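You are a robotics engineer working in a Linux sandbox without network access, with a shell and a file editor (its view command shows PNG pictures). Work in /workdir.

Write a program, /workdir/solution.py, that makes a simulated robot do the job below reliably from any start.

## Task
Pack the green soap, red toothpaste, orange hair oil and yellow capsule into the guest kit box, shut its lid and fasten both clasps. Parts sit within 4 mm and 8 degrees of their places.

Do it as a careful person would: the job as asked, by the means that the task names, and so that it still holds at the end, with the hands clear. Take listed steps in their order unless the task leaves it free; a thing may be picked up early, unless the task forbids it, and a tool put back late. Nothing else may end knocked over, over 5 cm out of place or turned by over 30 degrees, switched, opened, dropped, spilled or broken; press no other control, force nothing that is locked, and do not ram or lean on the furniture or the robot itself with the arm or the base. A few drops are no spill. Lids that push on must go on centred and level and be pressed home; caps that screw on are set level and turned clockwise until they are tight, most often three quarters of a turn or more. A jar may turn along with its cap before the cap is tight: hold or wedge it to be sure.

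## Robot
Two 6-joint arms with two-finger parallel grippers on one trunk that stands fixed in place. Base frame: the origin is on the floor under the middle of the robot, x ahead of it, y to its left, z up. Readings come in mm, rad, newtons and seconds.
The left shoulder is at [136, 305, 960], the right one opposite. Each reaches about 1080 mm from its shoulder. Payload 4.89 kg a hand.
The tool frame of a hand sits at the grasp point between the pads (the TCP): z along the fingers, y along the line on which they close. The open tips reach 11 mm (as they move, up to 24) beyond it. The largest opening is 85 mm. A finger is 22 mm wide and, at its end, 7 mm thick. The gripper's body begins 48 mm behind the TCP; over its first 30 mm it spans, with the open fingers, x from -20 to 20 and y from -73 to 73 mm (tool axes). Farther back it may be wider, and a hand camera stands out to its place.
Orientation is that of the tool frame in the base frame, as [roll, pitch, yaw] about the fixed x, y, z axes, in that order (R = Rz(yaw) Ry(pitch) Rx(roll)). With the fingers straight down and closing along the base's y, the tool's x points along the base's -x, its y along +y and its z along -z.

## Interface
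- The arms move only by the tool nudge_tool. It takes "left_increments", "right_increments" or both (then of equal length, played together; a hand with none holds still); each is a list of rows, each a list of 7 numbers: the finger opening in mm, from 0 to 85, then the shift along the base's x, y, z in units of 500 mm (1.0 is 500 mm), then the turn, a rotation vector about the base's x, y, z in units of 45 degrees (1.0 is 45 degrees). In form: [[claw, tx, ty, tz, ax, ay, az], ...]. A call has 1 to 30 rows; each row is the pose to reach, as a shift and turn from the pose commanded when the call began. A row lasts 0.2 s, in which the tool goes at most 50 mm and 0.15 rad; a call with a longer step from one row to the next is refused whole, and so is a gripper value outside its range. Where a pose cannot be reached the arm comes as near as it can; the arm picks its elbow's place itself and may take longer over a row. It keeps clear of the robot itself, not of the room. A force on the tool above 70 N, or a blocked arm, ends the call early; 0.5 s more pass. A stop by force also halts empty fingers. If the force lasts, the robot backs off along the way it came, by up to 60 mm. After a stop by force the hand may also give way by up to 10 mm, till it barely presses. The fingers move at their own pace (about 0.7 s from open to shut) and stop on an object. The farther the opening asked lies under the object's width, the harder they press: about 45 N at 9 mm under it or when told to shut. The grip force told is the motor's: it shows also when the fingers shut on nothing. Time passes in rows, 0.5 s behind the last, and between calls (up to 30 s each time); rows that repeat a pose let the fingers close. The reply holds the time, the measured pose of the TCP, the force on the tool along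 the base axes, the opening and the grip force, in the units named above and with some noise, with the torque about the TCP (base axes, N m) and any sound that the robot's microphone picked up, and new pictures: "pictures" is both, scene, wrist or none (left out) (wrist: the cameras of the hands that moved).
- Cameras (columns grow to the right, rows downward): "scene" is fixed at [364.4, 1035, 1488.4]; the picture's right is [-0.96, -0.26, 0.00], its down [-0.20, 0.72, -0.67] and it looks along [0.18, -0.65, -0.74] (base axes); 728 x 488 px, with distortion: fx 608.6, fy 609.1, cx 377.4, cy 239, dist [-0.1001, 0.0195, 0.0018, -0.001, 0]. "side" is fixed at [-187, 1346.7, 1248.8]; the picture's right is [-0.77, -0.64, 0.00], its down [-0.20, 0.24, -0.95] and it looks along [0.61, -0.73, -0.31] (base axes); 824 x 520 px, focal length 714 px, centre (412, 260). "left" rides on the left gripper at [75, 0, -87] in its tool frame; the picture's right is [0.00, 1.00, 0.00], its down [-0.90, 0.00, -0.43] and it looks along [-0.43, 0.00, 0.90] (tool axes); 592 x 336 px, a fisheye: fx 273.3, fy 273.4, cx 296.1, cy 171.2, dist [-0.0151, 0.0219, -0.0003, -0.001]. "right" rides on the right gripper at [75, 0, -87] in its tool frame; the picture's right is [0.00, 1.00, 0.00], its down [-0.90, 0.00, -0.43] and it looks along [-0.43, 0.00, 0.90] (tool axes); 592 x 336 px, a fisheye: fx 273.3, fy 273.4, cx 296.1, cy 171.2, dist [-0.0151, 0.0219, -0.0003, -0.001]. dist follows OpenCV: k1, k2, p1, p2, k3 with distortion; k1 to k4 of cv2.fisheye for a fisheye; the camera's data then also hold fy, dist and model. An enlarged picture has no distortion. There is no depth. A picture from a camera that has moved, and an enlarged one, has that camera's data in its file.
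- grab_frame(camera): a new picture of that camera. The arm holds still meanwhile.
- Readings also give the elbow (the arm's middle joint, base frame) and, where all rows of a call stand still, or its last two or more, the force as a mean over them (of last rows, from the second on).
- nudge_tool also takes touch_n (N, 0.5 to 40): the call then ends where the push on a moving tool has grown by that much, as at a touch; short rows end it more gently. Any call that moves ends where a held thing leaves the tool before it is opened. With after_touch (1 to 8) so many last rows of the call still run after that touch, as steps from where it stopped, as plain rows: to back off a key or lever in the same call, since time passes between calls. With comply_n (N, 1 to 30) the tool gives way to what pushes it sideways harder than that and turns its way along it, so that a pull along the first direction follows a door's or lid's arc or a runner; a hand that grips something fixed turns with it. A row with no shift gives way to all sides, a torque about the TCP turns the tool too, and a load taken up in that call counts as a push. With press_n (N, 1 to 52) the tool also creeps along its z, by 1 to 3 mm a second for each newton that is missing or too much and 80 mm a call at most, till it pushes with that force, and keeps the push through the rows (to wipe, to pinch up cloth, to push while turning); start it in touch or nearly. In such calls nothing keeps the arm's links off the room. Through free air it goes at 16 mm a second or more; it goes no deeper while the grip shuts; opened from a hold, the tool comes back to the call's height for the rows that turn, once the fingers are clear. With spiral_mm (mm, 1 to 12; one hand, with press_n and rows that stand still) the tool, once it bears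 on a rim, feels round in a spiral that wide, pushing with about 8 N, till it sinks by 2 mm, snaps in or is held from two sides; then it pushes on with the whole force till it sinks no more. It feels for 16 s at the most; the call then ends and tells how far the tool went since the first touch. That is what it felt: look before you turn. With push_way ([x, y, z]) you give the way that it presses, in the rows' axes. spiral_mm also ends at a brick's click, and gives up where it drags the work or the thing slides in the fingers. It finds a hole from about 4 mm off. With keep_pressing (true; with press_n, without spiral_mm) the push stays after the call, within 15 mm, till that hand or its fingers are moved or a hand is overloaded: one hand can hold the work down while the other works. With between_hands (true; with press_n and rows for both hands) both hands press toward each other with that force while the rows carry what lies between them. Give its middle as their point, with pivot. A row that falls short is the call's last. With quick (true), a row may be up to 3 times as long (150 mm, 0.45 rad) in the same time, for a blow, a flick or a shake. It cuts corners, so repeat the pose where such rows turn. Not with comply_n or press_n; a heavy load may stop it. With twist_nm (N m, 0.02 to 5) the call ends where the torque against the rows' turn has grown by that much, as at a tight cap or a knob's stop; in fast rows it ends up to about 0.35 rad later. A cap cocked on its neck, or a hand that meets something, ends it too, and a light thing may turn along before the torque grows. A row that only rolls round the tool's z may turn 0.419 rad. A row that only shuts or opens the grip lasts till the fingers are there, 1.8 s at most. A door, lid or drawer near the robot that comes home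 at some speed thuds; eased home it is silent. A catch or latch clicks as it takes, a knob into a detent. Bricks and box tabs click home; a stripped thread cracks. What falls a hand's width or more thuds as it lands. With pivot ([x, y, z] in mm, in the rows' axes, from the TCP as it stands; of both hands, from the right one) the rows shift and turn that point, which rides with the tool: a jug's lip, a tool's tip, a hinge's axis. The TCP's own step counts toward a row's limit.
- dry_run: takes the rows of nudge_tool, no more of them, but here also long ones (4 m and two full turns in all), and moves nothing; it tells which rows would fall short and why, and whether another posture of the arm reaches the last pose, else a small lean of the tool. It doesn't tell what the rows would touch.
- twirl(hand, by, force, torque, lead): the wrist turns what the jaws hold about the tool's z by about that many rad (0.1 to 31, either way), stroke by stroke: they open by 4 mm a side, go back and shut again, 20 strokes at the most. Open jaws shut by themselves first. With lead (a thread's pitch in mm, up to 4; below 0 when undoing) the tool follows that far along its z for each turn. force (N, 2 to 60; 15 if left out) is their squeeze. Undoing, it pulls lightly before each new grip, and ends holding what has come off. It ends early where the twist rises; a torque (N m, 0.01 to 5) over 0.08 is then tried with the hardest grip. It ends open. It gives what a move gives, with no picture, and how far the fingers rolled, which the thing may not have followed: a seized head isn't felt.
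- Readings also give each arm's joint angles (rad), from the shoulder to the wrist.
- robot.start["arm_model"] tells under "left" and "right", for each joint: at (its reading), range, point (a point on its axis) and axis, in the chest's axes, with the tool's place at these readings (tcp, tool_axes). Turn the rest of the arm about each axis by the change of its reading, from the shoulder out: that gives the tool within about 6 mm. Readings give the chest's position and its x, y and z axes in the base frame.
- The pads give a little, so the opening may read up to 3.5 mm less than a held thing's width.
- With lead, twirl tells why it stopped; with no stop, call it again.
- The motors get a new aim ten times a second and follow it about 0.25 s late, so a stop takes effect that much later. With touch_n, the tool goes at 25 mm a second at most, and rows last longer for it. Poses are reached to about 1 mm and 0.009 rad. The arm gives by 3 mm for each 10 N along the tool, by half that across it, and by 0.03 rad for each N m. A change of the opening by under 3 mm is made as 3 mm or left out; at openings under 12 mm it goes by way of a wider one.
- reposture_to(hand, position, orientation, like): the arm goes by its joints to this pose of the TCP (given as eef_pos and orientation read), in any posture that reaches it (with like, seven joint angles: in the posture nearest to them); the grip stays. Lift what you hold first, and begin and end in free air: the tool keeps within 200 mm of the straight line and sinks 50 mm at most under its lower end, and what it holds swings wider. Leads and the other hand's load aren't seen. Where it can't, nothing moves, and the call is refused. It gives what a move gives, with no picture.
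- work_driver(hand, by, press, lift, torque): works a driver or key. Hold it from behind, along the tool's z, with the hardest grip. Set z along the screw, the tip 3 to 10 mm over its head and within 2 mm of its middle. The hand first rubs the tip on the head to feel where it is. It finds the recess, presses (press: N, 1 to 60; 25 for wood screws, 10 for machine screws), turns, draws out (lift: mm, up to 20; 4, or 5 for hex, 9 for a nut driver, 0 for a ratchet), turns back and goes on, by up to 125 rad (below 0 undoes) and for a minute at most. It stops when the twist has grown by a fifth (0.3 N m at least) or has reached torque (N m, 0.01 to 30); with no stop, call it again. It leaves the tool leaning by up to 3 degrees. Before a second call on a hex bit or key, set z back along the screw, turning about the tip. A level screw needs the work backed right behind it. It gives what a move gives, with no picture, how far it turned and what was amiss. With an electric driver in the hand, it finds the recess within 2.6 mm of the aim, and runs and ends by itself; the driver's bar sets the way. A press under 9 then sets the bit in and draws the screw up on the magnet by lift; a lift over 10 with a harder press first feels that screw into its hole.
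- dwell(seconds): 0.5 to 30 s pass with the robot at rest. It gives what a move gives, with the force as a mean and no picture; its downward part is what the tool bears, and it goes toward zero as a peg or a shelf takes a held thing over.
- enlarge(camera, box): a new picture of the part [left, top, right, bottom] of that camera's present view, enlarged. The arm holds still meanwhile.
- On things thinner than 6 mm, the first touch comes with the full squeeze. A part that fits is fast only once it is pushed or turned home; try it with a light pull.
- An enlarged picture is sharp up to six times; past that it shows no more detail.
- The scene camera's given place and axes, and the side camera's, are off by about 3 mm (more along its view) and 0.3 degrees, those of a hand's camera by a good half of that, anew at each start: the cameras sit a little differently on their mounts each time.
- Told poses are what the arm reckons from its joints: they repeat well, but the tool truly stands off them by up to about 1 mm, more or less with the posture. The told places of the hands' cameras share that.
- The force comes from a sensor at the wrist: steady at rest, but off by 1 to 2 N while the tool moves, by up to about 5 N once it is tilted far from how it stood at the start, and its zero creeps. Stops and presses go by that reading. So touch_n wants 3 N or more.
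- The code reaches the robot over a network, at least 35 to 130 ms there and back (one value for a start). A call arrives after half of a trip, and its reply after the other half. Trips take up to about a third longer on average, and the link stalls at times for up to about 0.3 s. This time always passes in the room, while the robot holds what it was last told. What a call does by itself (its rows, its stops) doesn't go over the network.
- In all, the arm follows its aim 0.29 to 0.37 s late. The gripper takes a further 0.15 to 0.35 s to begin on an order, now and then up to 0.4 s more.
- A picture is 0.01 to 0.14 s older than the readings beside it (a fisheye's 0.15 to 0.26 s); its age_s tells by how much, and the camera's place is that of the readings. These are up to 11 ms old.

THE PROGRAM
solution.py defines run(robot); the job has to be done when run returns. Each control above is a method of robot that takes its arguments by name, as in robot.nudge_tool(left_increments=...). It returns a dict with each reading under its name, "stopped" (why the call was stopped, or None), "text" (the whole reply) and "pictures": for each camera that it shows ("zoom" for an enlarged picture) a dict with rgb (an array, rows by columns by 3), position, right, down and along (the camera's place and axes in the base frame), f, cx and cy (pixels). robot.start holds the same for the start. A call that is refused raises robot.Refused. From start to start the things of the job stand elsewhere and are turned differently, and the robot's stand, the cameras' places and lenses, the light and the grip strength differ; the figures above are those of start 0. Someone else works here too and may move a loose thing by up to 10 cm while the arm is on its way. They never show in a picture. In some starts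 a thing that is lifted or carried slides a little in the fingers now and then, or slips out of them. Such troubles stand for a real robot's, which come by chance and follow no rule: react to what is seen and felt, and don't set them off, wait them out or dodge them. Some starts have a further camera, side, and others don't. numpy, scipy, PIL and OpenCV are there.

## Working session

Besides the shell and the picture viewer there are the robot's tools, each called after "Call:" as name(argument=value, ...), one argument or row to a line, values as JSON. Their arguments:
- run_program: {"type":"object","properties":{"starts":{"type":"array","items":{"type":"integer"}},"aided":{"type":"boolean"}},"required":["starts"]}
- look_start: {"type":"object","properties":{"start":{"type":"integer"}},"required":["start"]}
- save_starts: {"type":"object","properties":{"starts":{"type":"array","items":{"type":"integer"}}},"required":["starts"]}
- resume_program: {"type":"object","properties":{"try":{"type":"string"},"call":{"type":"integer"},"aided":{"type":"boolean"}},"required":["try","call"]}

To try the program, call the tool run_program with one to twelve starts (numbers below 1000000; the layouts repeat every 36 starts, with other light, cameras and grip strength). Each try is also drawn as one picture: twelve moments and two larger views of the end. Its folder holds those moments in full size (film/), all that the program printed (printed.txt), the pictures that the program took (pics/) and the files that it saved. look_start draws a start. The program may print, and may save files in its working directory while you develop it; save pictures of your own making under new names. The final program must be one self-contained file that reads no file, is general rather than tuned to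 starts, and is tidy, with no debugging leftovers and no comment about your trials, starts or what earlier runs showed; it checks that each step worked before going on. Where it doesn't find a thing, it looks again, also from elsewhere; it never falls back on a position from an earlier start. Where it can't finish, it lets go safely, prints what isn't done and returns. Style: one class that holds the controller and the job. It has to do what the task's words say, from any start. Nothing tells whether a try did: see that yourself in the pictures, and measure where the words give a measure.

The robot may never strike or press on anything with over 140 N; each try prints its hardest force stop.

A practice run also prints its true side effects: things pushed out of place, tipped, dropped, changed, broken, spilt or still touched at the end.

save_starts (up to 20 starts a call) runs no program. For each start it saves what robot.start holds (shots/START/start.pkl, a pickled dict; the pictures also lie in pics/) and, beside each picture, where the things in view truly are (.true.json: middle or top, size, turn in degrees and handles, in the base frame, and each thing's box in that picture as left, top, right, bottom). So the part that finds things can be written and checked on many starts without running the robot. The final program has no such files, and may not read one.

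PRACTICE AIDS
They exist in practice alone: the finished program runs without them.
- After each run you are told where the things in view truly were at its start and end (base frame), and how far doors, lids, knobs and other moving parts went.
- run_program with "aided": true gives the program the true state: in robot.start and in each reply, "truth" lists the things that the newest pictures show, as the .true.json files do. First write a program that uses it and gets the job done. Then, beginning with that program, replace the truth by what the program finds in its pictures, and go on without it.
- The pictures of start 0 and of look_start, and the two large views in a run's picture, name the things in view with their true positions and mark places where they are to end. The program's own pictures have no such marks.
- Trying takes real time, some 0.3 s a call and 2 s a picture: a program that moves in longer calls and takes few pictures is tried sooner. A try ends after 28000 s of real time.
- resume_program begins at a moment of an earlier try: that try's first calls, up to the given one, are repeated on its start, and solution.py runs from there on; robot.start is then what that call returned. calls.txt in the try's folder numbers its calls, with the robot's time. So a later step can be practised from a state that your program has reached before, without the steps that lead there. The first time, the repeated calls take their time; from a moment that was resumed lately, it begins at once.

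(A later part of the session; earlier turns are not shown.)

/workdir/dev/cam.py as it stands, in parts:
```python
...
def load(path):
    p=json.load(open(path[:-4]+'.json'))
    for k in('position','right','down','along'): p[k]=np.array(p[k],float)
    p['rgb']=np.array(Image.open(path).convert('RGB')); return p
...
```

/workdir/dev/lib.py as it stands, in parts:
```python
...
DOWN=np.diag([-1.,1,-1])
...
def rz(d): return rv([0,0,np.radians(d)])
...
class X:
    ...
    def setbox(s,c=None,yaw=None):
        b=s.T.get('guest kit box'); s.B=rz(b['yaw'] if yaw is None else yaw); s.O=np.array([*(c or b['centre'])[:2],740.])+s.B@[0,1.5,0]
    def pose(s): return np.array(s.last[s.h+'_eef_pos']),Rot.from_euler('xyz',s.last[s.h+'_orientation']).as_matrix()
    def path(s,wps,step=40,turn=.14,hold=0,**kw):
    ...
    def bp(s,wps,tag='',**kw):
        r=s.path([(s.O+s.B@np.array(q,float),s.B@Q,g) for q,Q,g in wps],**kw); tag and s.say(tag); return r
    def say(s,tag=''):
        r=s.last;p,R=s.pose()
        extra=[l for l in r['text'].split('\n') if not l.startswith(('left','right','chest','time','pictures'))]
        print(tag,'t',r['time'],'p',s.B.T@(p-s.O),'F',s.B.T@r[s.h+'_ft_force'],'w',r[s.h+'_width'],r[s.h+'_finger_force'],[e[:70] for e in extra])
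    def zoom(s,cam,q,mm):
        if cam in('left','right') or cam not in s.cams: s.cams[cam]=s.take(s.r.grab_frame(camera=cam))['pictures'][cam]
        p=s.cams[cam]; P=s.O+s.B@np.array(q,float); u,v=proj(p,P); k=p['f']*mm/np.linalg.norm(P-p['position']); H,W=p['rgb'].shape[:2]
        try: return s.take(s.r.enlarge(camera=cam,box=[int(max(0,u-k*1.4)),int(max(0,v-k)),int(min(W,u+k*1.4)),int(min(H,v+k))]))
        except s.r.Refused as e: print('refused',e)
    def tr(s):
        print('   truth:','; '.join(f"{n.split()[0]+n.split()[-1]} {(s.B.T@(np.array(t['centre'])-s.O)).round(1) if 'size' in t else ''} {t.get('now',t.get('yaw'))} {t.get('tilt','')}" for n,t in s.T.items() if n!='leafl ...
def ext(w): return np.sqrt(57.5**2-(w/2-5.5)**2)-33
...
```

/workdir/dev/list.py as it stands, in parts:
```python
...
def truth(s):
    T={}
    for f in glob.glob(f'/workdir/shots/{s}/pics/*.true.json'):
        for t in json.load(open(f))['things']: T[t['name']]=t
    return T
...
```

```bash
cd /workdir && cat dev/list.py dev/cam.py dev/mont.py dev/z.sh; ls dev runs runs/012_start38 runs/012_start38/pics shots/0 shots/0/pics
```

```text
import json,glob,pickle,numpy as np
from PIL import Image
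def truth(s):
    T={}
    for f in glob.glob(f'/workdir/shots/{s}/pics/*.true.json'):
        for t in json.load(open(f))['things']: T[t['name']]=t
    return T
if __name__=='__main__':
  for s in range(36):
    T=truth(s); d=pickle.load(open(f'shots/{s}/start.pkl','rb'))
    print('==',s,d['left_eef_pos'],d['right_eef_pos'],d['chest position'],{c:p['rgb'].shape[:2] for c,p in d['pictures'].items()},d['pictures']['scene']['position'],d['pictures']['left']['f'])
    for n,t in sorted(T.items()):
        print('   ',n,{k:v for k,v in t.items() if k not in('name','box','moves','tilt')})
import numpy as np, cv2, json
from PIL import Image
def load(path):
    p=json.load(open(path[:-4]+'.json'))
    for k in('position','right','down','along'): p[k]=np.array(p[k],float)
    p['rgb']=np.array(Image.open(path).convert('RGB')); return p
def proj(p,X):
    X=np.asarray(X,float); d=X-p['position']
    x,y,z=d@p['right'],d@p['down'],d@p['along']
    m=p.get('model'); fy=p.get('fy',p['f'])
    if m=='fisheye':
        r=np.hypot(x,y)+1e-9; t=np.arctan2(r,z); k=p['dist']
        td=t*(1+k[0]*t**2+k[1]*t**4+k[2]*t**6+k[3]*t**8); a,b=td*x/r,td*y/r
    else:
        a,b=x/z,y/z
        if m=='radial':
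            k1,k2,p1,p2,k3=p['dist']; r2=a*a+b*b; s=1+k1*r2+k2*r2**2+k3*r2**3
            a,b=a*s+2*p1*a*b+p2*(r2+2*a*a), b*s+p1*(r2+2*b*b)+2*p2*a*b
    return np.stack([p['f']*a+p['cx'],fy*b+p['cy']],-1)
def ray(p,uv):
    uv=np.asarray(uv,float).reshape(-1,1,2); K=np.array([[p['f'],0,p['cx']],[0,p.get('fy',p['f']),p['cy']],[0,0,1]])
    m=p.get('model')
    if m=='fisheye': n=cv2.fisheye.undistortPoints(uv,K,np.array(p['dist'],float))
    else: n=cv2.undistortPoints(uv,K,np.array(p['dist'],float) if m else None)
    n=n.reshape(-1,2); d=n[:,:1]*p['right']+n[:,1:]*p['down']+p['along']
    return d/np.linalg.norm(d,axis=1,keepdims=True)
def onz(p,uv,z):
    d=ray(p,uv); return p['position']+d*((z-p['position'][2])/d[:,2:])
def rect(p,o,u,v,w,h,s):
    a,b=np.meshgrid((np.arange(int(w*s))+.5)/s-w/2,(np.arange(int(h*s))+.5)/s-h/2)
    m=proj(p,np.array(o)+a[...,None]*np.array(u)+b[...,None]*np.array(v)).astype(np.float32)-.5
    return cv2.remap(p['rgb'],m[...,0],m[...,1],cv2.INTER_CUBIC)
import sys
from PIL import Image
out=sys.argv[1]; cols=int(sys.argv[2]); w=int(sys.argv[3]); fs=sys.argv[4:]
ims=[Image.open(f).convert('RGB') for f in fs]
ims=[i.resize((w,int(i.height*w/i.width)),Image.LANCZOS) for i in ims]
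h=max(i.height for i in ims); rows=(len(ims)+cols-1)//cols
M=Image.new('RGB',(cols*w,rows*h))
for k,i in enumerate(ims): M.paste(i,(k%cols*w,k//cols*h))
M.save(out)
#!/bin/bash
# z.sh cols width [run dir]
d=${3:-$(ls -d /workdir/runs/* | tail -1)}
python3 /workdir/dev/mont.py /workdir/dev/a.png $1 $2 $d/pics/*zoom*.png
dev:
a.png
b.png
cam.py
col.py
e1.py
e2.py
e3.py
e4.py
e5.py
e6.py
lay.png
leaf.py
leaf2.py
lib.py
list.py
list.txt
m0.png
m1.png
m2.png
mont.py
plot.py
z.sh

runs:
002_start1
004_start0
005_start0
006_start3
007_start34
008_start34
009_start2
010_start38
011_start10
011_start14
011_start3
011_start38
011_start4
011_start59
011_start63
011_start9
012_start38
012_start4

runs/012_start38:
calls.txt
film
film.png
log.txt
pics
printed.txt
solution.py

runs/012_start38/pics:
000_left.json
000_left.png
000_right.json
000_right.png
000_scene.json
000_scene.png
000_side.json
000_side.png
008_zoom.json
008_zoom.png
011_zoom.json
011_zoom.png
018_zoom.json
018_zoom.png
021_zoom.json
021_zoom.png
028_left.json
028_left.png
029_zoom.json
029_zoom.png
031_zoom.json
031_zoom.png
035_left.json
035_left.png
036_zoom.json
036_zoom.png
041_left.json
041_left.png
042_zoom.json
042_zoom.png
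044_left.json
044_left.png
045_zoom.json
045_zoom.png
047_left.json
047_left.png
049_zoom.json
049_zoom.png
058_left.json
058_left.png
059_zoom.json
059_zoom.png
061_zoom.json
061_zoom.png
065_left.json
065_left.png
066_zoom.json
066_zoom.png
074_left.json
074_left.png
075_zoom.json
075_zoom.png
077_zoom.json
077_zoom.png
081_left.json
081_left.png
082_zoom.json
082_zoom.png
090_left.json
090_left.png
091_zoom.json
091_zoom.png
093_zoom.json
093_zoom.png
097_left.json
097_left.png
098_zoom.json
098_zoom.png
106_zoom.json
106_zoom.png
109_zoom.json
109_zoom.png
116_zoom.json
116_zoom.png
119_zoom.json
119_zoom.png
130_zoom.json
130_zoom.png
140_zoom.json
140_zoom.png

shots/0:
pics
start.pkl

shots/0/pics:
000_left.json
000_left.png
000_left.true.json
000_right.json
000_right.png
000_right.true.json
000_scene.json
000_scene.png
000_scene.true.json
000_side.json
000_side.png
000_side.true.json
```

View /workdir/start0/pics/000_scene.png

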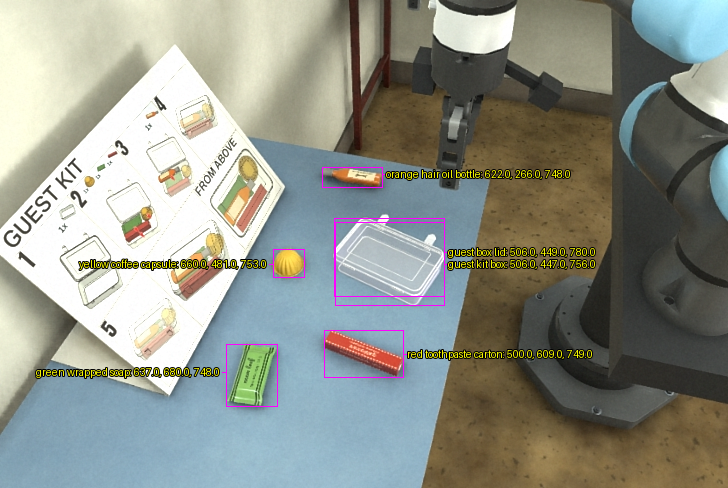

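View /workdir/dev/lay.png

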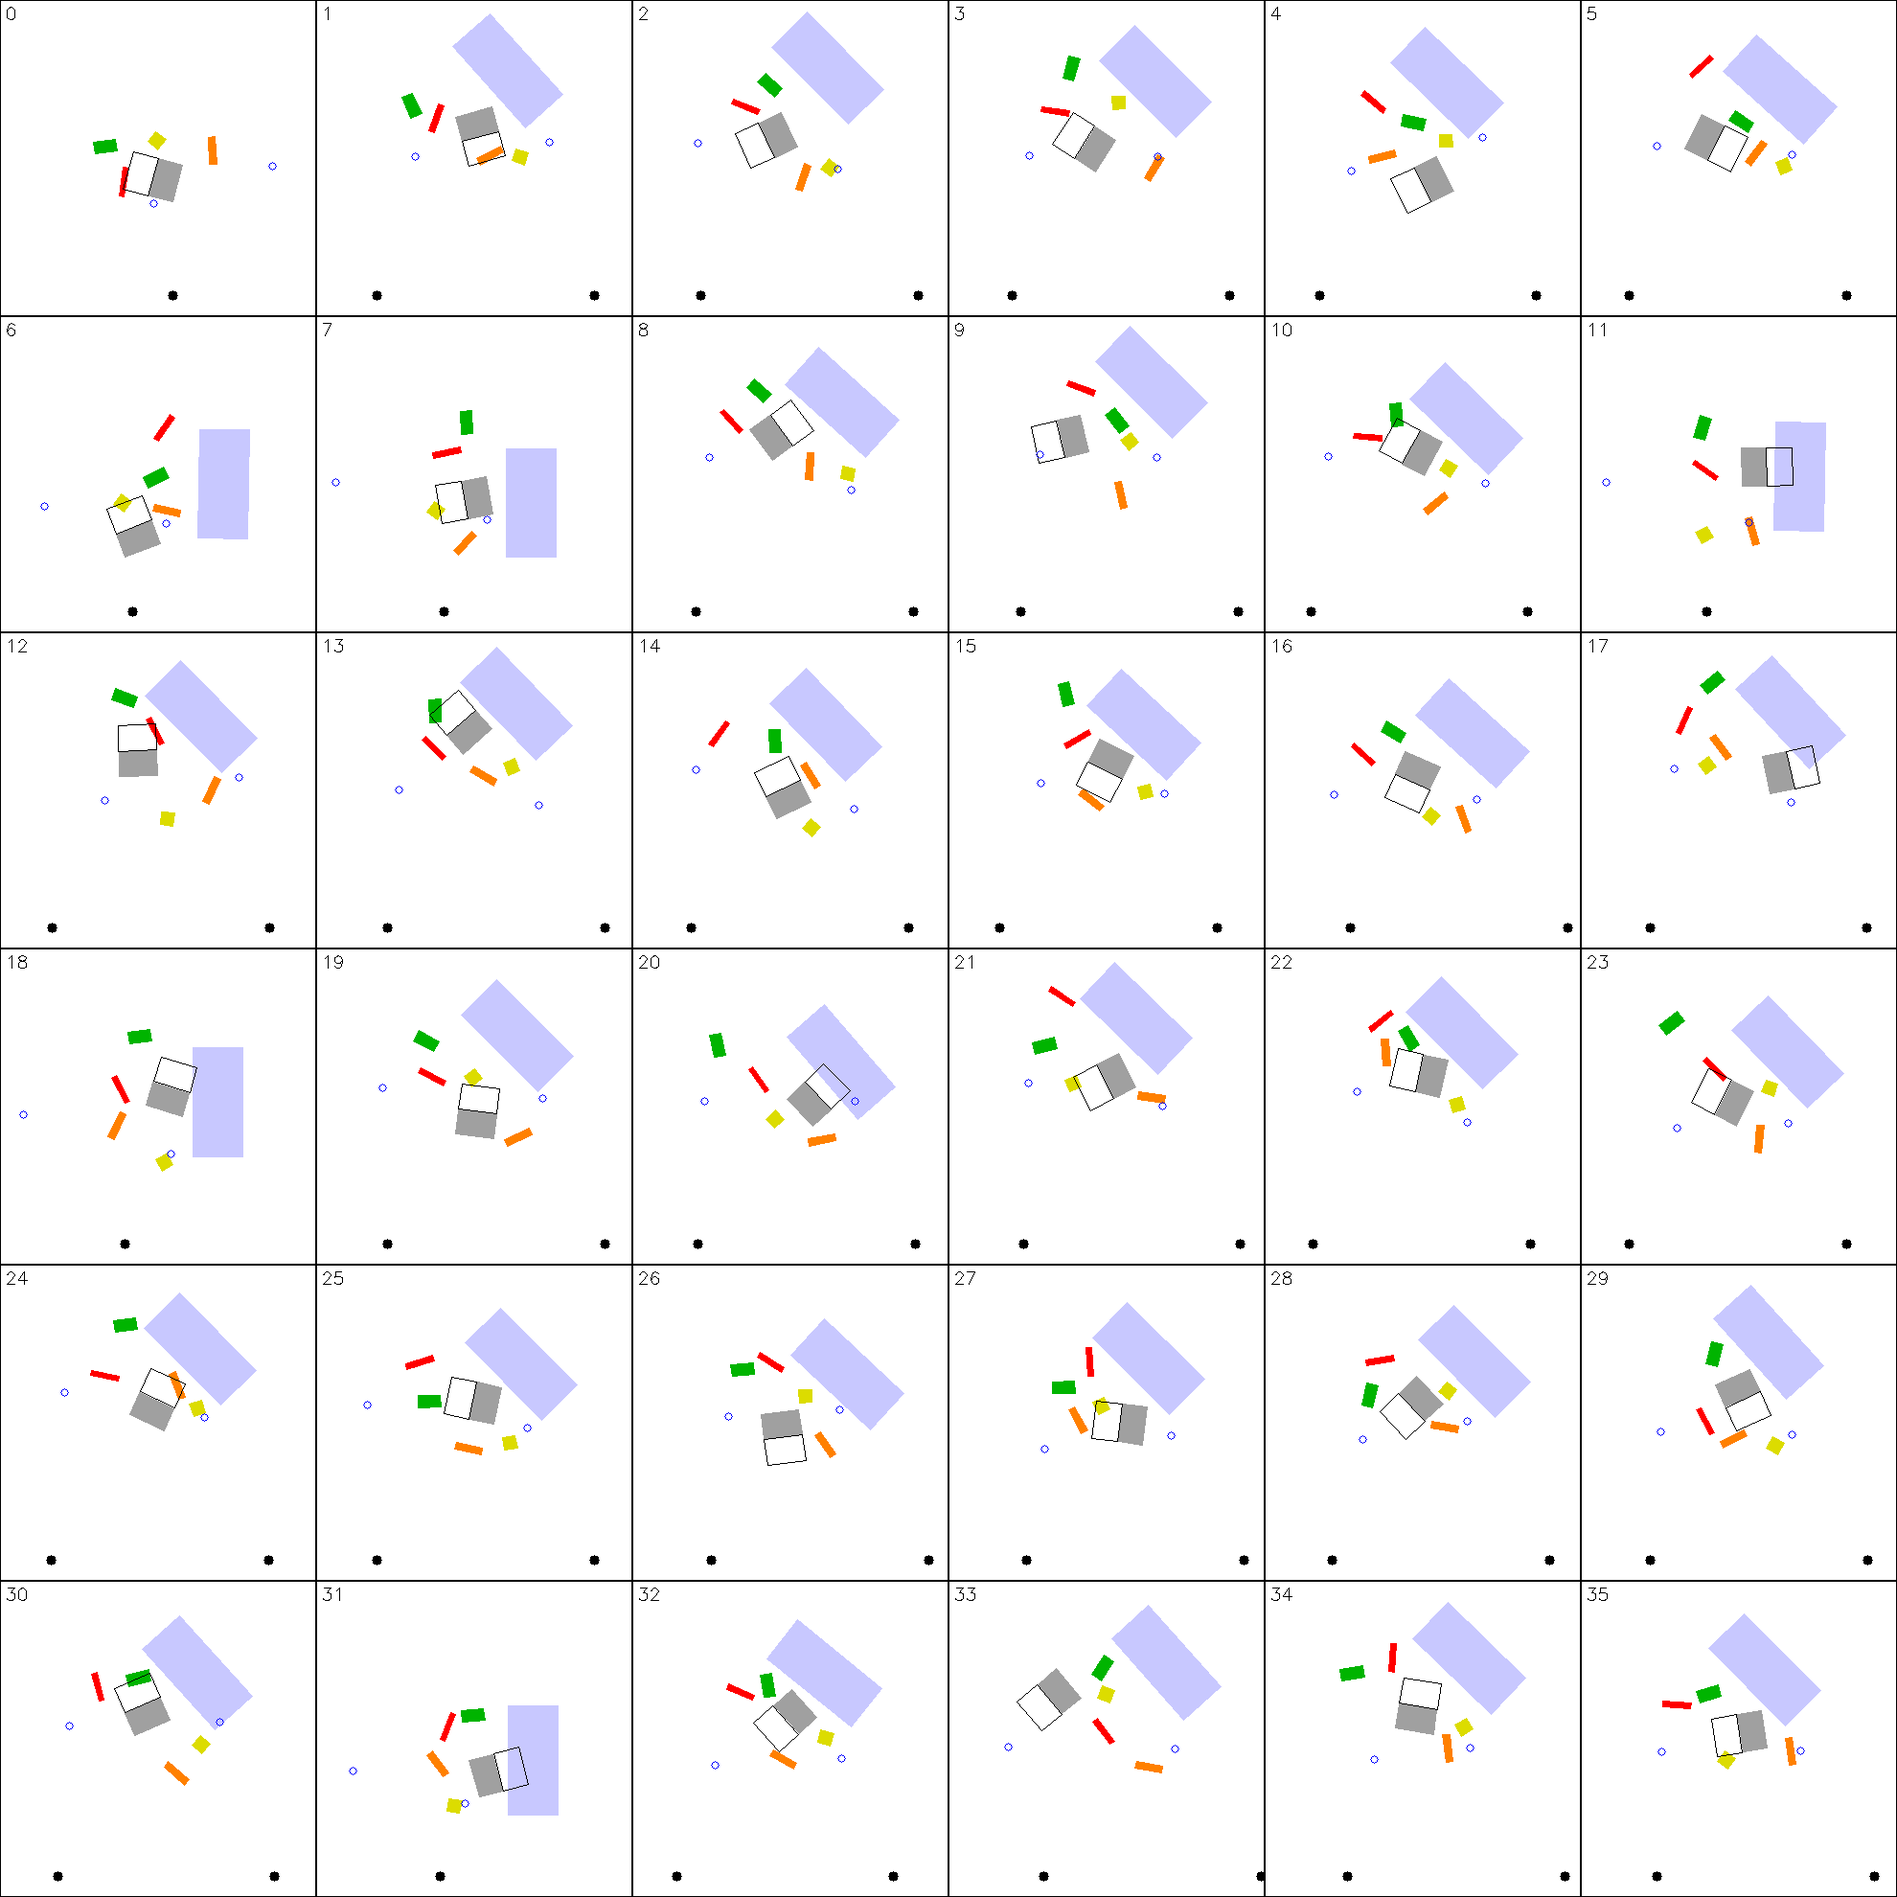

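```bash
cd /workdir && bash dev/z.sh 5 320 runs/012_start38; cat runs/012_start38/pics/029_zoom.json; cat runs/012_start38/pics/008_zoom.json; python3 - <<'E'
import pickle
d=pickle.load(open('/workdir/shots/0/start.pkl','rb'))
print(d.keys()); print(d['arm_model'])
for c,p in d['pictures'].items(): print(c,{k:v for k,v in p.items() if k!='rgb'})
E
```

```text
{"position": [684.6, 68.7, 900.0], "right": [-0.9414, 0.3373, 0.0024], "down": [0.3064, 0.852, 0.4247], "along": [0.1412, 0.4005, -0.9054], "f": 581.7, "cx": 290.4, "cy": 163.1, "age_s": 0.22}{"position": [752.5, 888.2, 1118.3], "right": [-0.996, 0.0893, 0.0], "down": [0.025, 0.279, -0.96], "along": [-0.0857, -0.9561, -0.2801], "f": 2086.8, "cx": 381.3, "cy": 87.6, "age_s": 0.07}dict_keys(['stopped', 'text', 'time', 'left_eef_pos', 'left_orientation', 'left_ft_force', 'left_moment', 'left_width', 'left_finger_force', 'left_joint angles', 'left_elbow', 'right_eef_pos', 'right_orientation', 'right_ft_force', 'right_moment', 'right_width', 'right_finger_force', 'right_joint angles', 'right_elbow', 'chest position', 'chest axes', 'pictures', 'arm_model'])
{'left': {'at': [-0.58207, -0.34488, 0.0, 2.13506, 1.79071, 1.57149, -0.58189], 'range': [[-2.96706, 2.96706], [-1.65806, 1.95477], [0.0, 0.0], [0.03491, 2.86234], [-1.15192, 4.76475], [-2.96706, 2.96706], [-3.05433, 3.05433]], 'point': [[60.0, 420.0, 0.0], [135.9, 304.7, 0.0], [135.9, 304.7, 0.0], [-56.2, 335.1, 400.0], [263.4, 545.5, 314.7], [333.2, 439.4, 314.7], [416.8, 494.5, 214.8]], 'axis': [[0.0, 0.0, -1.0], [-0.5498, 0.8353, 0.0], [0.0, 0.0, 0.0], [-0.5498, 0.8353, 0.0], [0.5498, -0.8353, 0.0], [0.8353, 0.5498, 0.0006], [-0.0001, -0.001, 1.0]], 'slides': [False, False, False, False, False, False, False], 'tcp': [416.8, 494.6, 72.7], 'tool_axes': [[-1.0, -0.0003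, -0.0001], [-0.0003, 1.0, 0.001], [0.0001, 0.001, -1.0]]}, 'right': {'at': [0.53983, 0.45064, 0.0, 1.39504, 1.84673, 1.57115, 0.53809], 'range': [[-2.96706, 2.96706], [-1.65806, 1.95477], [0.0, 0.0], [0.03491, 2.86234], [-1.15192, 4.76475], [-2.96706, 2.96706], [-3.05433, 3.05433]], 'point': [[60.0, -420.0, 0.0], [-10.9, -301.6, 0.0], [-10.9, -301.6, 0.0], [215.2, -318.9, 382.6], [538.8, -124.9, 276.2], [473.5, -16.0, 276.2], [559.4, 35.4, 176.3]], 'axis': [[0.0, 0.0, 1.0], [-0.514, 0.8578, 0.0], [0.0, 0.0, 0.0], [-0.514, 0.8578, 0.0], [0.514, -0.8578, 0.0], [-0.8578, -0.514, -0.0012], [0.0012, 0.0003, -1.0]], 'slides': [False, False, False, False, False, False, False], 'tcp': [559.6, 35.5, 34.3], 'tool_axes': [[-1.0, -0.0017, -0.0012], [-0.0017, 1.0, 0.0003], [0.0012, 0.0003, -1.0]]}}
scene {'position': array([ 364.4, 1035. , 1488.4]), 'right': array([-0.9648, -0.2631,  0.    ]), 'down': array([-0.1951,  0.7154, -0.6709]), 'along': array([ 0.1765, -0.6472, -0.7416]), 'f': 608.6, 'cx': 377.4, 'cy': 239.0, 'fy': 609.1, 'dist': array([-0.1001,  0.0195,  0.0018, -0.001 ,  0.    ]), 'model': 'radial', 'age_s': 0.048}
right {'position': array([ 483.6,   35.2, 1081.9]), 'right': array([-0.0018,  1.    ,  0.0014]), 'down': array([0.9015, 0.001 , 0.4328]), 'along': array([ 0.4328,  0.0021, -0.9015]), 'f': 273.3, 'cx': 296.1, 'cy': 171.2, 'fy': 273.4, 'dist': array([-0.0151,  0.0219, -0.0003, -0.001 ]), 'model': 'fisheye', 'age_s': 0.2}
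left {'position': array([ 340.6,  493.7, 1119.8]), 'right': array([-2.0e-04,  1.0e+00,  2.1e-03]), 'down': array([ 9.019e-01, -8.000e-04,  4.318e-01]), 'along': array([ 0.4318,  0.0019, -0.9019]), 'f': 273.3, 'cx': 296.1, 'cy': 171.2, 'fy': 273.4, 'dist': array([-0.0151,  0.0219, -0.0003, -0.001 ]), 'model': 'fisheye', 'age_s': 0.2}
side {'position': array([-187. , 1346.7, 1248.8]), 'right': array([-0.7664, -0.6423,  0.    ]), 'down': array([-0.1988,  0.2372, -0.9509]), 'along': array([ 0.6108, -0.7288, -0.3096]), 'f': 714.3, 'cx': 412.0, 'cy': 260.0, 'age_s': 0.035}
```

View /workdir/dev/a.png

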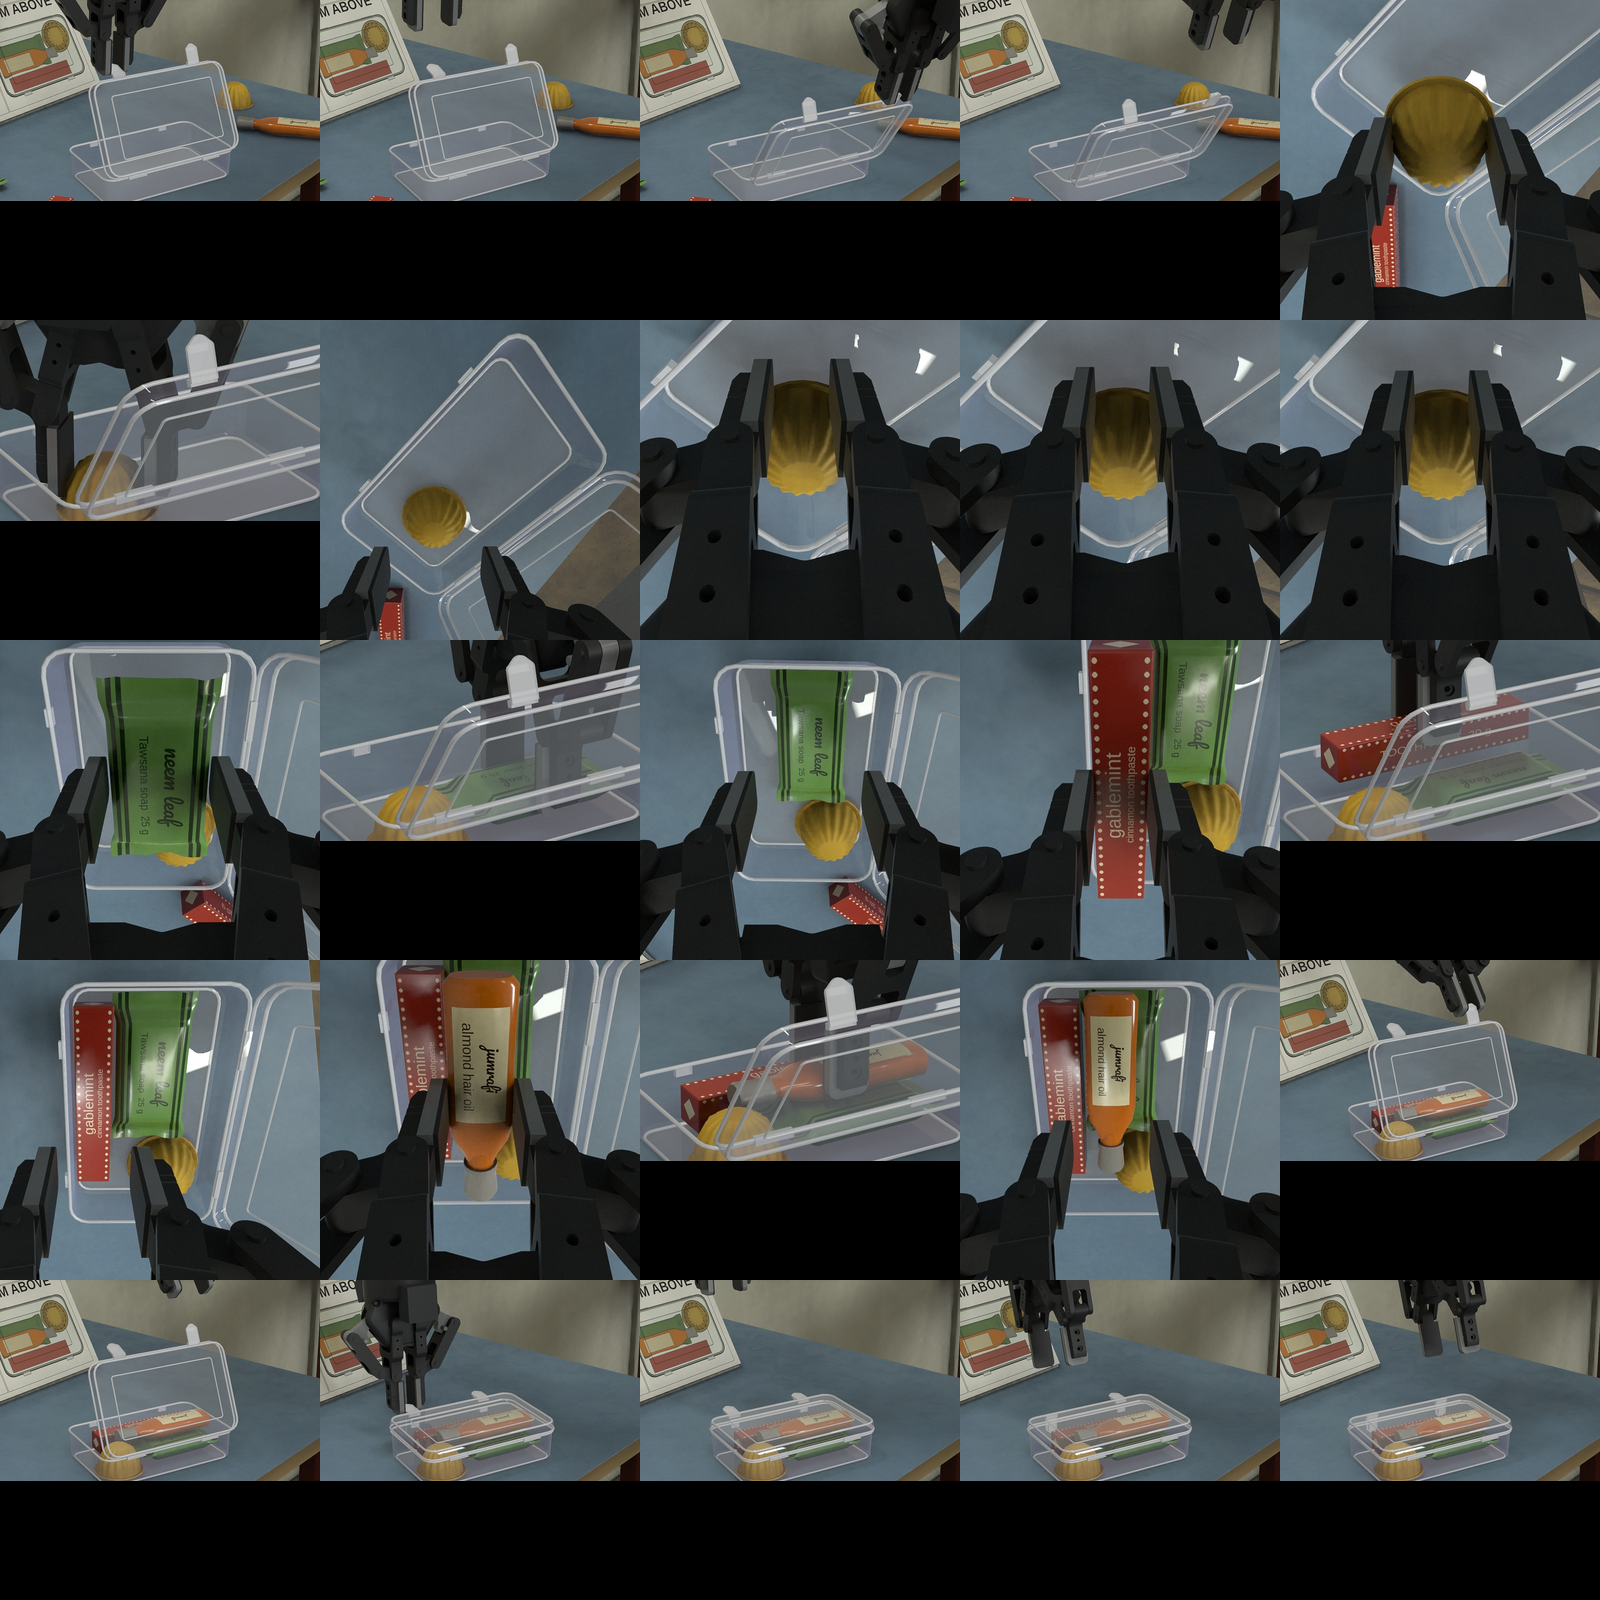

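```bash
cd /workdir && python3 dev/mont.py dev/a.png 6 330 $(for i in $(seq 0 35); do echo shots/$i/pics/000_scene.png; done); python3 - <<'E'
import pickle,numpy as np,sys
sys.path.insert(0,'dev')
from list import truth
for s in range(36):
    d=pickle.load(open(f'/workdir/shots/{s}/start.pkl','rb')); T=truth(s)
    p=d['pictures']['scene']; b=T.get('guest kit box')
    print(s,p['rgb'].shape[:2],round(p['f']),p['position'].round(),'side' in d['pictures'],d['pictures']['left']['rgb'].shape[:2],round(d['pictures']['left']['f']),b and (b['centre'][:2],b['yaw']),T.get('leaflet') and (T['leaflet']['centre'][:2],T['leaflet']['yaw']))
E
```

```text
0 (488, 728) 609 [ 364. 1035. 1488.] True (336, 592) 273 ([506.0, 447.0], -15.0) None
1 (488, 728) 583 [ 896.  785. 1404.] True (336, 592) 273 ([724.0, 35.0], 106.0) ([931.0, -84.0], -138.0)
2 (488, 728) 609 [-181. -166. 1659.] True (336, 592) 273 ([682.0, 122.0], 25.0) ([939.0, -71.0], -135.0)
3 (488, 728) 552 [ 117.    4. 1553.] True (336, 592) 273 ([626.0, 99.0], -33.0) ([889.0, -132.0], -135.0)
4 (488, 728) 551 [ 834.  678. 1415.] True (336, 592) 273 ([511.0, -24.0], 26.0) ([883.0, -73.0], -134.0)
5 (488, 728) 609 [ 936.  992. 1655.] True (336, 592) 273 ([673.0, 130.0], 153.0) ([858.0, -162.0], -132.0)
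6 (488, 728) 561 [1076. -201. 1541.] True (336, 592) 273 ([342.0, -441.0], -69.0) ([555.0, -771.0], 179.0)
7 (488, 728) 609 [1123.  185. 1874.] True (336, 592) 273 ([502.0, -550.0], 10.0) ([482.0, -760.0], 180.0)
8 (488, 728) 536 [ 232. -138. 1592.] True (336, 592) 273 ([732.0, 130.0], -144.0) ([871.0, -144.0], -132.0)
9 (488, 728) 558 [  65.  147. 1441.] True (336, 592) 273 ([739.0, 218.0], 13.0) ([947.0, -84.0], -135.0)
10 (488, 728) 597 [ 117.   50. 1566.] True (336, 592) 273 ([674.0, -11.0], -29.0) ([807.0, -182.0], -134.0)
11 (488, 728) 609 [  38.  142. 1866.] True (336, 592) 273 ([620.0, -600.0], -179.0) ([583.0, -779.0], 179.0)
12 (488, 728) 609 [ 876.  812. 1347.] True (336, 592) 273 ([696.0, 89.0], -88.0) ([876.0, -154.0], -135.0)
13 (488, 728) 609 [ -59.  164. 1338.] True (336, 592) 273 ([817.0, 103.0], -49.0) ([927.0, -78.0], -136.0)
14 (488, 728) 609 [ 825. 1137. 1479.] True (336, 592) 273 ([556.0, 46.0], -65.0) ([845.0, -99.0], -136.0)
15 (488, 728) 609 [ 811.  739. 1448.] True (336, 592) 273 ([714.0, -10.0], 63.0) ([847.0, -138.0], -133.0)
16 (488, 728) 609 [-259. -172. 1606.] True (336, 592) 273 ([671.0, 160.0], 66.0) ([813.0, -52.0], -132.0)
17 (488, 728) 571 [ 928.  791. 1462.] True (336, 592) 273 ([661.0, -75.0], -168.0) ([895.0, -124.0], -137.0)
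18 (488, 728) 609 [1212.   38. 1366.] True (336, 592) 273 ([620.0, -586.0], -107.0) ([610.0, -779.0], 180.0)
19 (488, 728) 504 [  98. -138. 1483.] True (336, 592) 273 ([523.0, 77.0], -97.0) ([866.0, -81.0], -135.0)
20 (488, 728) 512 [ 167.  -28. 1594.] True (336, 592) 273 ([601.0, -9.0], -136.0) ([765.0, -134.0], -139.0)
21 (488, 728) 609 [ -81.  154. 1870.] True (336, 592) 273 ([711.0, 60.0], 28.0) ([933.0, -16.0], -134.0)
22 (488, 728) 592 [ 134.  -80. 1483.] True (336, 592) 273 ([710.0, -38.0], -13.0) ([876.0, -155.0], -135.0)
23 (488, 728) 547 [ 950.  754. 1351.] True (336, 592) 273 ([605.0, 12.0], -27.0) ([804.0, -193.0], -136.0)
24 (488, 728) 609 [1117. 1075. 1497.] True (336, 592) 273 ([636.0, 32.0], -115.0) ([876.0, -155.0], -135.0)
25 (488, 728) 589 [   8.   51. 1444.] True (336, 592) 273 ([667.0, 1.0], -12.0) ([820.0, -137.0], -135.0)
26 (488, 728) 559 [ 176.   -9. 1585.] True (336, 592) 273 ([586.0, 150.0], 98.0) ([780.0, -105.0], -133.0)
27 (488, 728) 609 [ 841. 1142. 1469.] True (336, 592) 273 ([586.0, 12.0], -7.0) ([841.0, -49.0], -135.0)
28 (488, 728) 609 [ 699.  680. 1576.] True (336, 592) 273 ([686.0, 78.0], 44.0) ([831.0, -128.0], -135.0)
29 (488, 728) 609 [  96.  178. 1609.] True (336, 592) 273 ([727.0, 81.0], 114.0) ([904.0, -37.0], -138.0)
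30 (488, 728) 544 [ 151.   13. 1559.] True (336, 592) 273 ([678.0, 72.0], -67.0) ([848.0, -121.0], -138.0)
31 (488, 728) 609 [ 962. -144. 1554.] True (336, 592) 273 ([450.0, -596.0], -165.0) ([510.0, -779.0], 180.0)
32 (488, 728) 609 [  41. -138. 1423.] True (336, 592) 273 ([698.0, -40.0], 42.0) ([846.0, -152.0], -129.0)
33 (488, 728) 575 [1003.  800. 1366.] True (336, 592) 273 ([777.0, 360.0], 40.0) ([887.0, -54.0], -138.0)
34 (488, 728) 478 [ 760.  713. 1566.] True (336, 592) 273 ([669.0, 155.0], -99.0) ([904.0, -50.0], -134.0)
35 (488, 728) 537 [ 829.  771. 1437.] True (336, 592) 273 ([621.0, 52.0], 9.0) ([861.0, 4.0], -135.0)
```

View /workdir/dev/a.png

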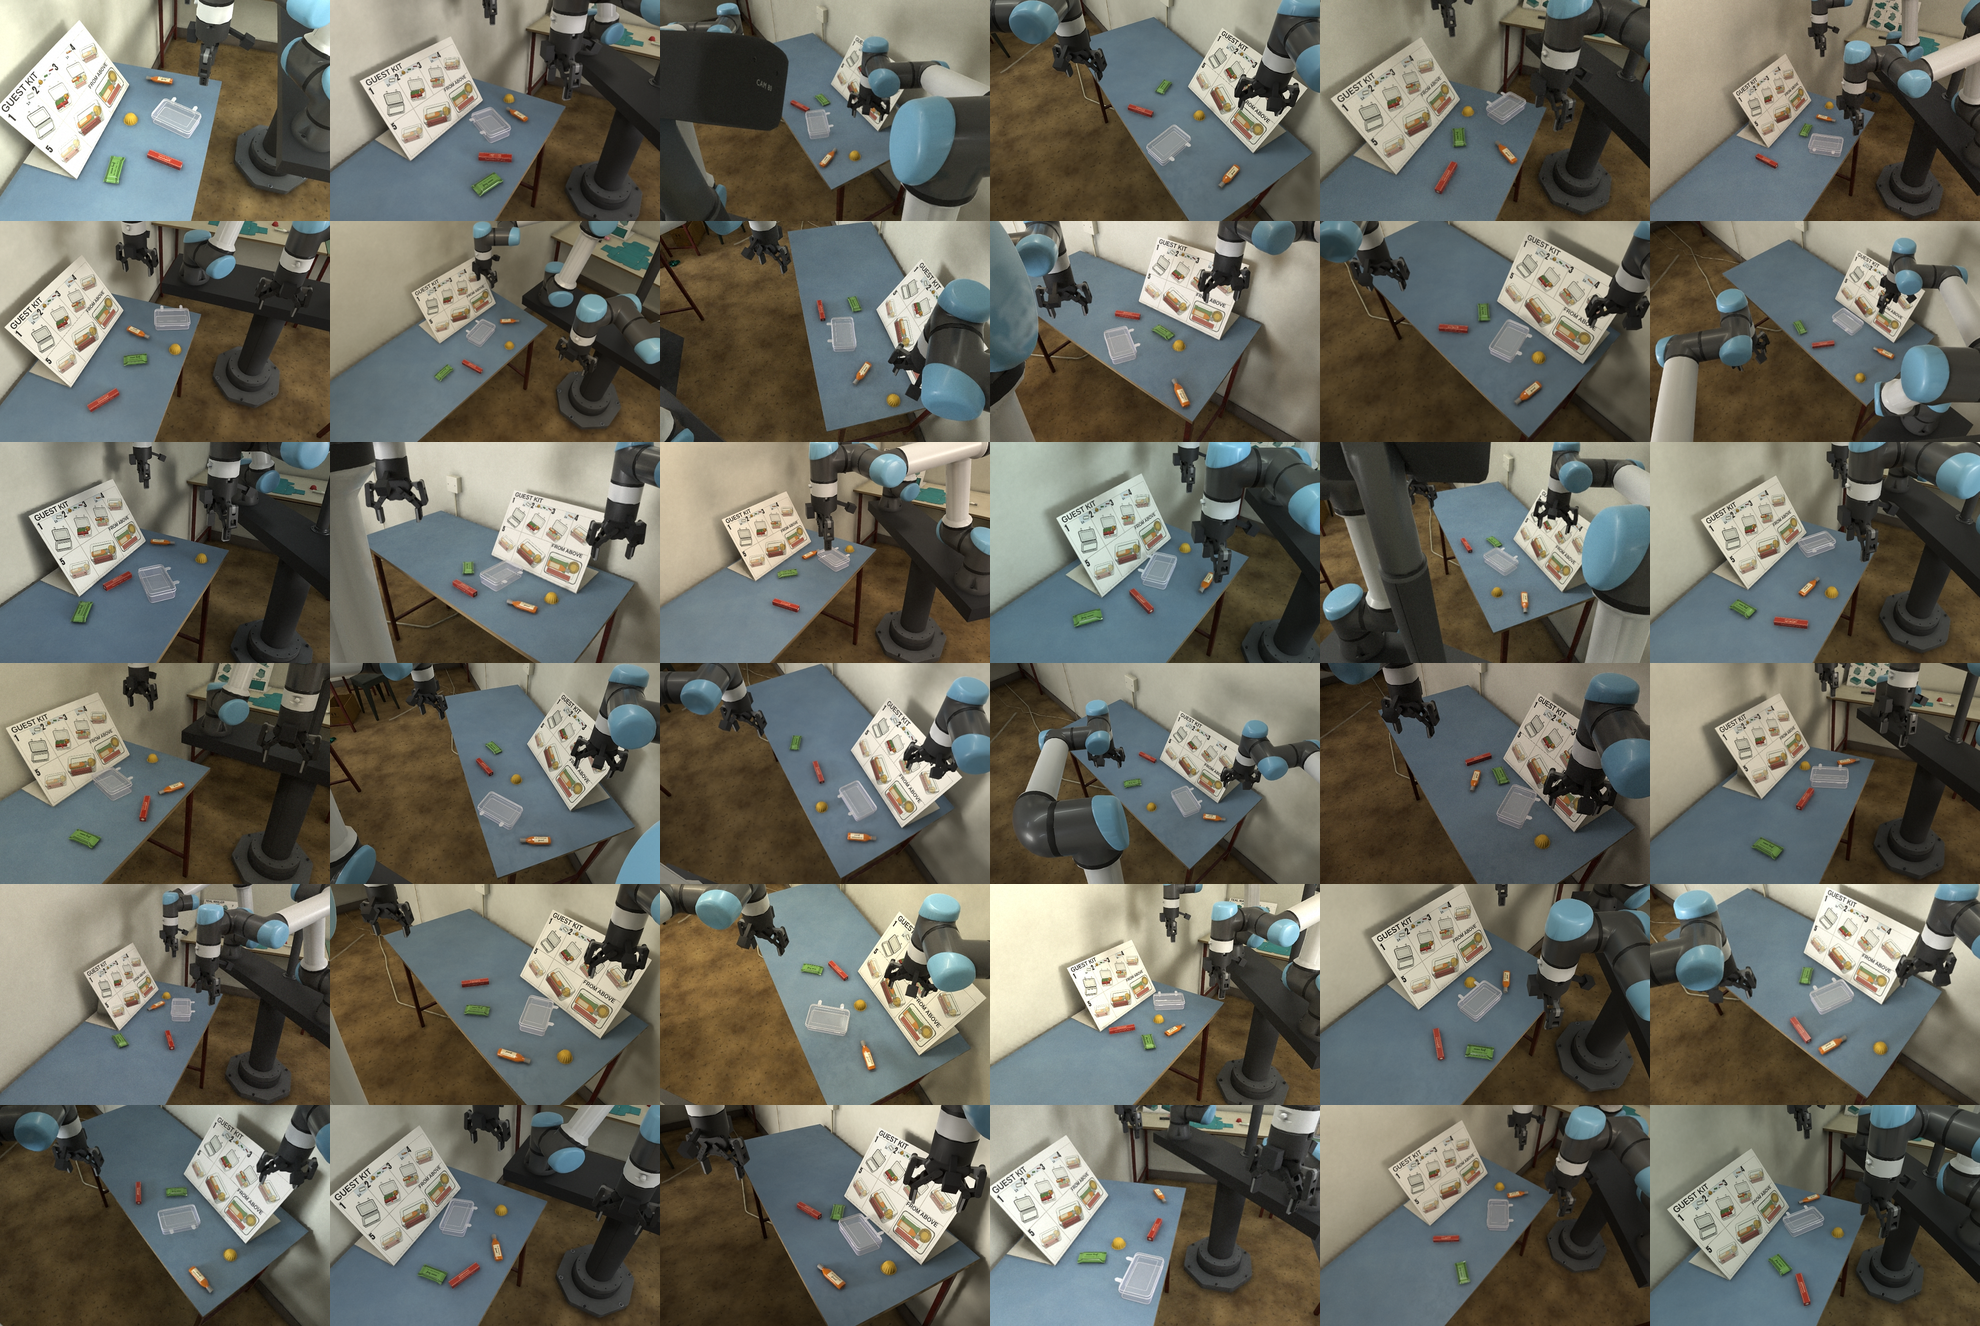

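```bash
cd /workdir && grep -v truth runs/012_start38/log.txt | cut -c1-150 | head -24; cat > dev/e7.py <<'E'
import sys
def run(robot):
    sys.stdout=open('log.txt','w',buffering=1)
    y=X(robot,'left'); p,Q=y.pose(); y.path([((*p[:2],1130),Q,None),((400,420,1130),Q,None)])
    x=X(robot,'right'); x.setbox()
    x.path([((520,-420,920),DOWN,None)])
    def dry(q,Q):
        p0,R0=x.pose()
        r=robot.dry_run(right_increments=[[60.,*map(float,(np.array(q)-p0)/500),*map(float,Rot.from_matrix(Q@R0.T).as_rotvec()/(np.pi/4))]])
        return r
    print({k:v for k,v in dry((280,-420,770),DOWN).items()})
    print({k:v for k,v in dry((480,-420,770),DOWN).items()})
    for z in (770,915):
      for h in (0,90,-90,-170):
        for r in (380,340,310,280,250,220):
            t=dry((60+r,-420,z),rz(h)@DOWN)['text']; print(z,h,r,t.replace('\n',' ')[:130])
    for r in (900,915,925,935): print('far',r,dry((60+r,-420,770),DOWN)['text'].replace('\n',' ')[:130])
    Q=rz(90)@DOWN; w=70
    x.bp([((0,25,170),Q,w)],'over',hold=3); x.bp([((0,25,48+ext(w)),Q,w)],'near',step=20); x.zoom('scene',(0,0,40),100); x.tr()
    x.bp([((0,25,36+ext(w)),Q,w)],'touch',step=1,touch_n=3)
    p,R=x.pose(); x.path([(p-[0,0,1.5],R,None)],hold=2); x.say('press')
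    p,R=x.pose(); x.path([(p+[40,0,0],R,None)],step=5,hold=2); x.say('drag'); x.zoom('scene',(0,0,40),100); x.tr()
    p,R=x.pose(); x.path([(p,rz(-20)@R,None)],turn=.04,hold=2); x.say('turn'); x.zoom('scene',(0,0,40),100); x.tr()
    p,R=x.pose(); x.path([(p+[0,0,100],R,None)],step=15,hold=2); x.zoom('scene',(0,0,40),100); x.tr()
E
cat dev/lib.py dev/e7.py > solution.py
```

```text
grip t 10.9 p [ 42.25 -65.89  58.9 ] F [0.04 0.31 0.3 ] w 12.9 16.0 []
swung t 15.7 p [ 42.03  -2.23 144.9 ] F [ 0.07 -1.03 -0.9 ] w 12.9 18.3 []
grip t 25.2 p [-42.04  -6.94 147.9 ] F [-3.23  1.84  0.3 ] w 12.9 27.1 []
swung t 30.0 p [-41.85 118.64 138.  ] F [ 2.07 -0.52  0.  ] w 12.9 26.8 []
grip yellow coffee capsule t 40.5 p [-199.63 -127.21   28.6 ] F [ 0.39 -1.06  0.2 ] w 40.9 17.8 []
over t 44.9 p [33.    4.19 72.7 ] F [ 0.68 -0.43  0.2 ] w 40.9 17.3 []
down t 48.2 p [33.56  4.7  32.7 ] F [ 0.01 -0.22  0.7 ] w 40.9 17.7 ['stopped in row 9 (left hand): the force on the tool changed by as much']
push35 t 58.2 p [20.52 -7.65 31.6 ] F [1.02 0.3  0.1 ] w 21.6 0.0 []
push30 t 59.6 p [23.95 -3.84 31.5 ] F [ 0.27 -0.13  0.6 ] w 21.6 0.0 []
push28 t 60.9 p [25.36 -2.95 32.5 ] F [ 0.2  -0.76 -0.6 ] w 21.6 0.3 []
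grip green wrapped soap t 69.6 p [187.05 -52.31  25.7 ] F [ 1.02  0.3  -0.1 ] w 44.8 21.3 []
over t 73.5 p [-25.01   3.54  70.7 ] F [ 0.66  0.24 -0.6 ] w 44.8 21.8 []
down t 76.4 p [-25.24   3.54  29.9 ] F [-1.04  0.37  2.6 ] w 44.8 21.6 []
grip red toothpaste carton t 88.5 p [150.73  68.33  35.5 ] F [1.03 0.09 0.3 ] w 20.7 9.1 []
over t 92.1 p [ -7.96 -31.67  81.7 ] F [ 0.24  0.55 -0.5 ] w 20.7 9.3 []
down t 94.2 p [ -8.24 -31.33  56.8 ] F [ 0.67  0.03 -0.2 ] w 20.7 9.2 []
grip orange hair oil bottle t 105.6 p [-189.92  -25.09   28.4 ] F [ 0.42 -0.29  0.2 ] w 27.2 16.4 []
over t 109.1 p [-17.25  -4.11  74.3 ] F [ 0.86 -0.27 -0.7 ] w 27.2 16.5 []
down t 111.4 p [-17.24  -4.33  48.5 ] F [0.3  0.19 2.  ] w 27.2 16.8 []
grip t 124.0 p [-42.58 119.48 138.3 ] F [ 1.16 -0.84 -0.4 ] w 12.9 25.4 []
swung t 128.8 p [-41.79  -9.06 148.5 ] F [-3.68  2.3   3.  ] w 12.9 25.2 []
grip t 138.3 p [ 41.77  -2.58 144.5 ] F [0.29 0.42 0.1 ] w 12.9 17.3 []
swung t 143.1 p [ 42.37 -65.9   58.5 ] F [-0.37  1.37  0.4 ] w 12.9 17.1 []
down t 153.9 p [ 41.91 -33.73  49.7 ] F [-1.47  1.35  0.3 ] w 68.9 0.0 []
```

Call:
run_program(
  starts=[6],
  aided=true,
)

```text
start 6: the program ran to its end; ended at 26 s after 67 calls; force stops 0; side effects: none; picture: runs/013_start6/film.png
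truly, at the start (base frame, mm): guest kit box middle [342.0, -441.0, 756.0], turned -69.0 degrees; red toothpaste carton middle [771.0, -541.0, 749.0], turned -34.0 degrees; green wrapped soap middle [580.0, -508.0, 748.0], turned 116.0 degrees; yellow coffee capsule middle [482.0, -380.0, 753.0], turned -34.0 degrees; orange hair oil bottle middle [452.0, -551.0, 748.0], turned 78.0 degrees; right clasp middle [305.0, -500.0, 780.0], turned to 95.0 degrees (shut 0.0, open 95.0); guest box lid middle [344.0, -440.0, 780.0], turned to -0.0 degrees (shut 0.0, open 170.0); leaflet middle [555.0, -771.0, 873.0], turned 179.0 degrees
truly, at the end (base frame, mm): guest kit box middle [382.0, -436.0, 756.0], turned -78.0 degrees; red toothpaste carton middle [771.0, -541.0, 749.0], turned -34.0 degrees; green wrapped soap middle [580.0, -508.0, 748.0], turned 116.0 degrees; yellow coffee capsule middle [482.0, -380.0, 753.0], turned -34.0 degrees; orange hair oil bottle middle [452.0, -551.0, 748.0], turned 78.0 degrees; guest box lid middle [384.0, -436.0, 780.0], turned to -0.0 degrees (shut 0.0, open 170.0); right clasp middle [335.0, -489.0, 780.0], turned to 95.0 degrees (shut 0.0, open 95.0); left clasp middle [318.0, -407.0, 780.0], turned to 95.0 degrees (shut 0.0, open 95.0); leaflet middle [555.0, -771.0, 873.0], turned 179.0 degrees; ink pad middle [550.0, 580.0, 748.0], turned -90.0 degrees
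truly, parts that move: right clasp turns from 0 (shut) to 95 (open) degrees: 95 at the start, 95 to 95 on the way, 95 at the end; guest box lid turns from 0 (shut) to 170 (open) degrees: -0 at the start, -0 to -0 on the way, -0 at the end; left clasp turns from 0 (shut) to 95 (open) degrees: 95 at the start, 95 to 95 on the way, 95 at the end
```

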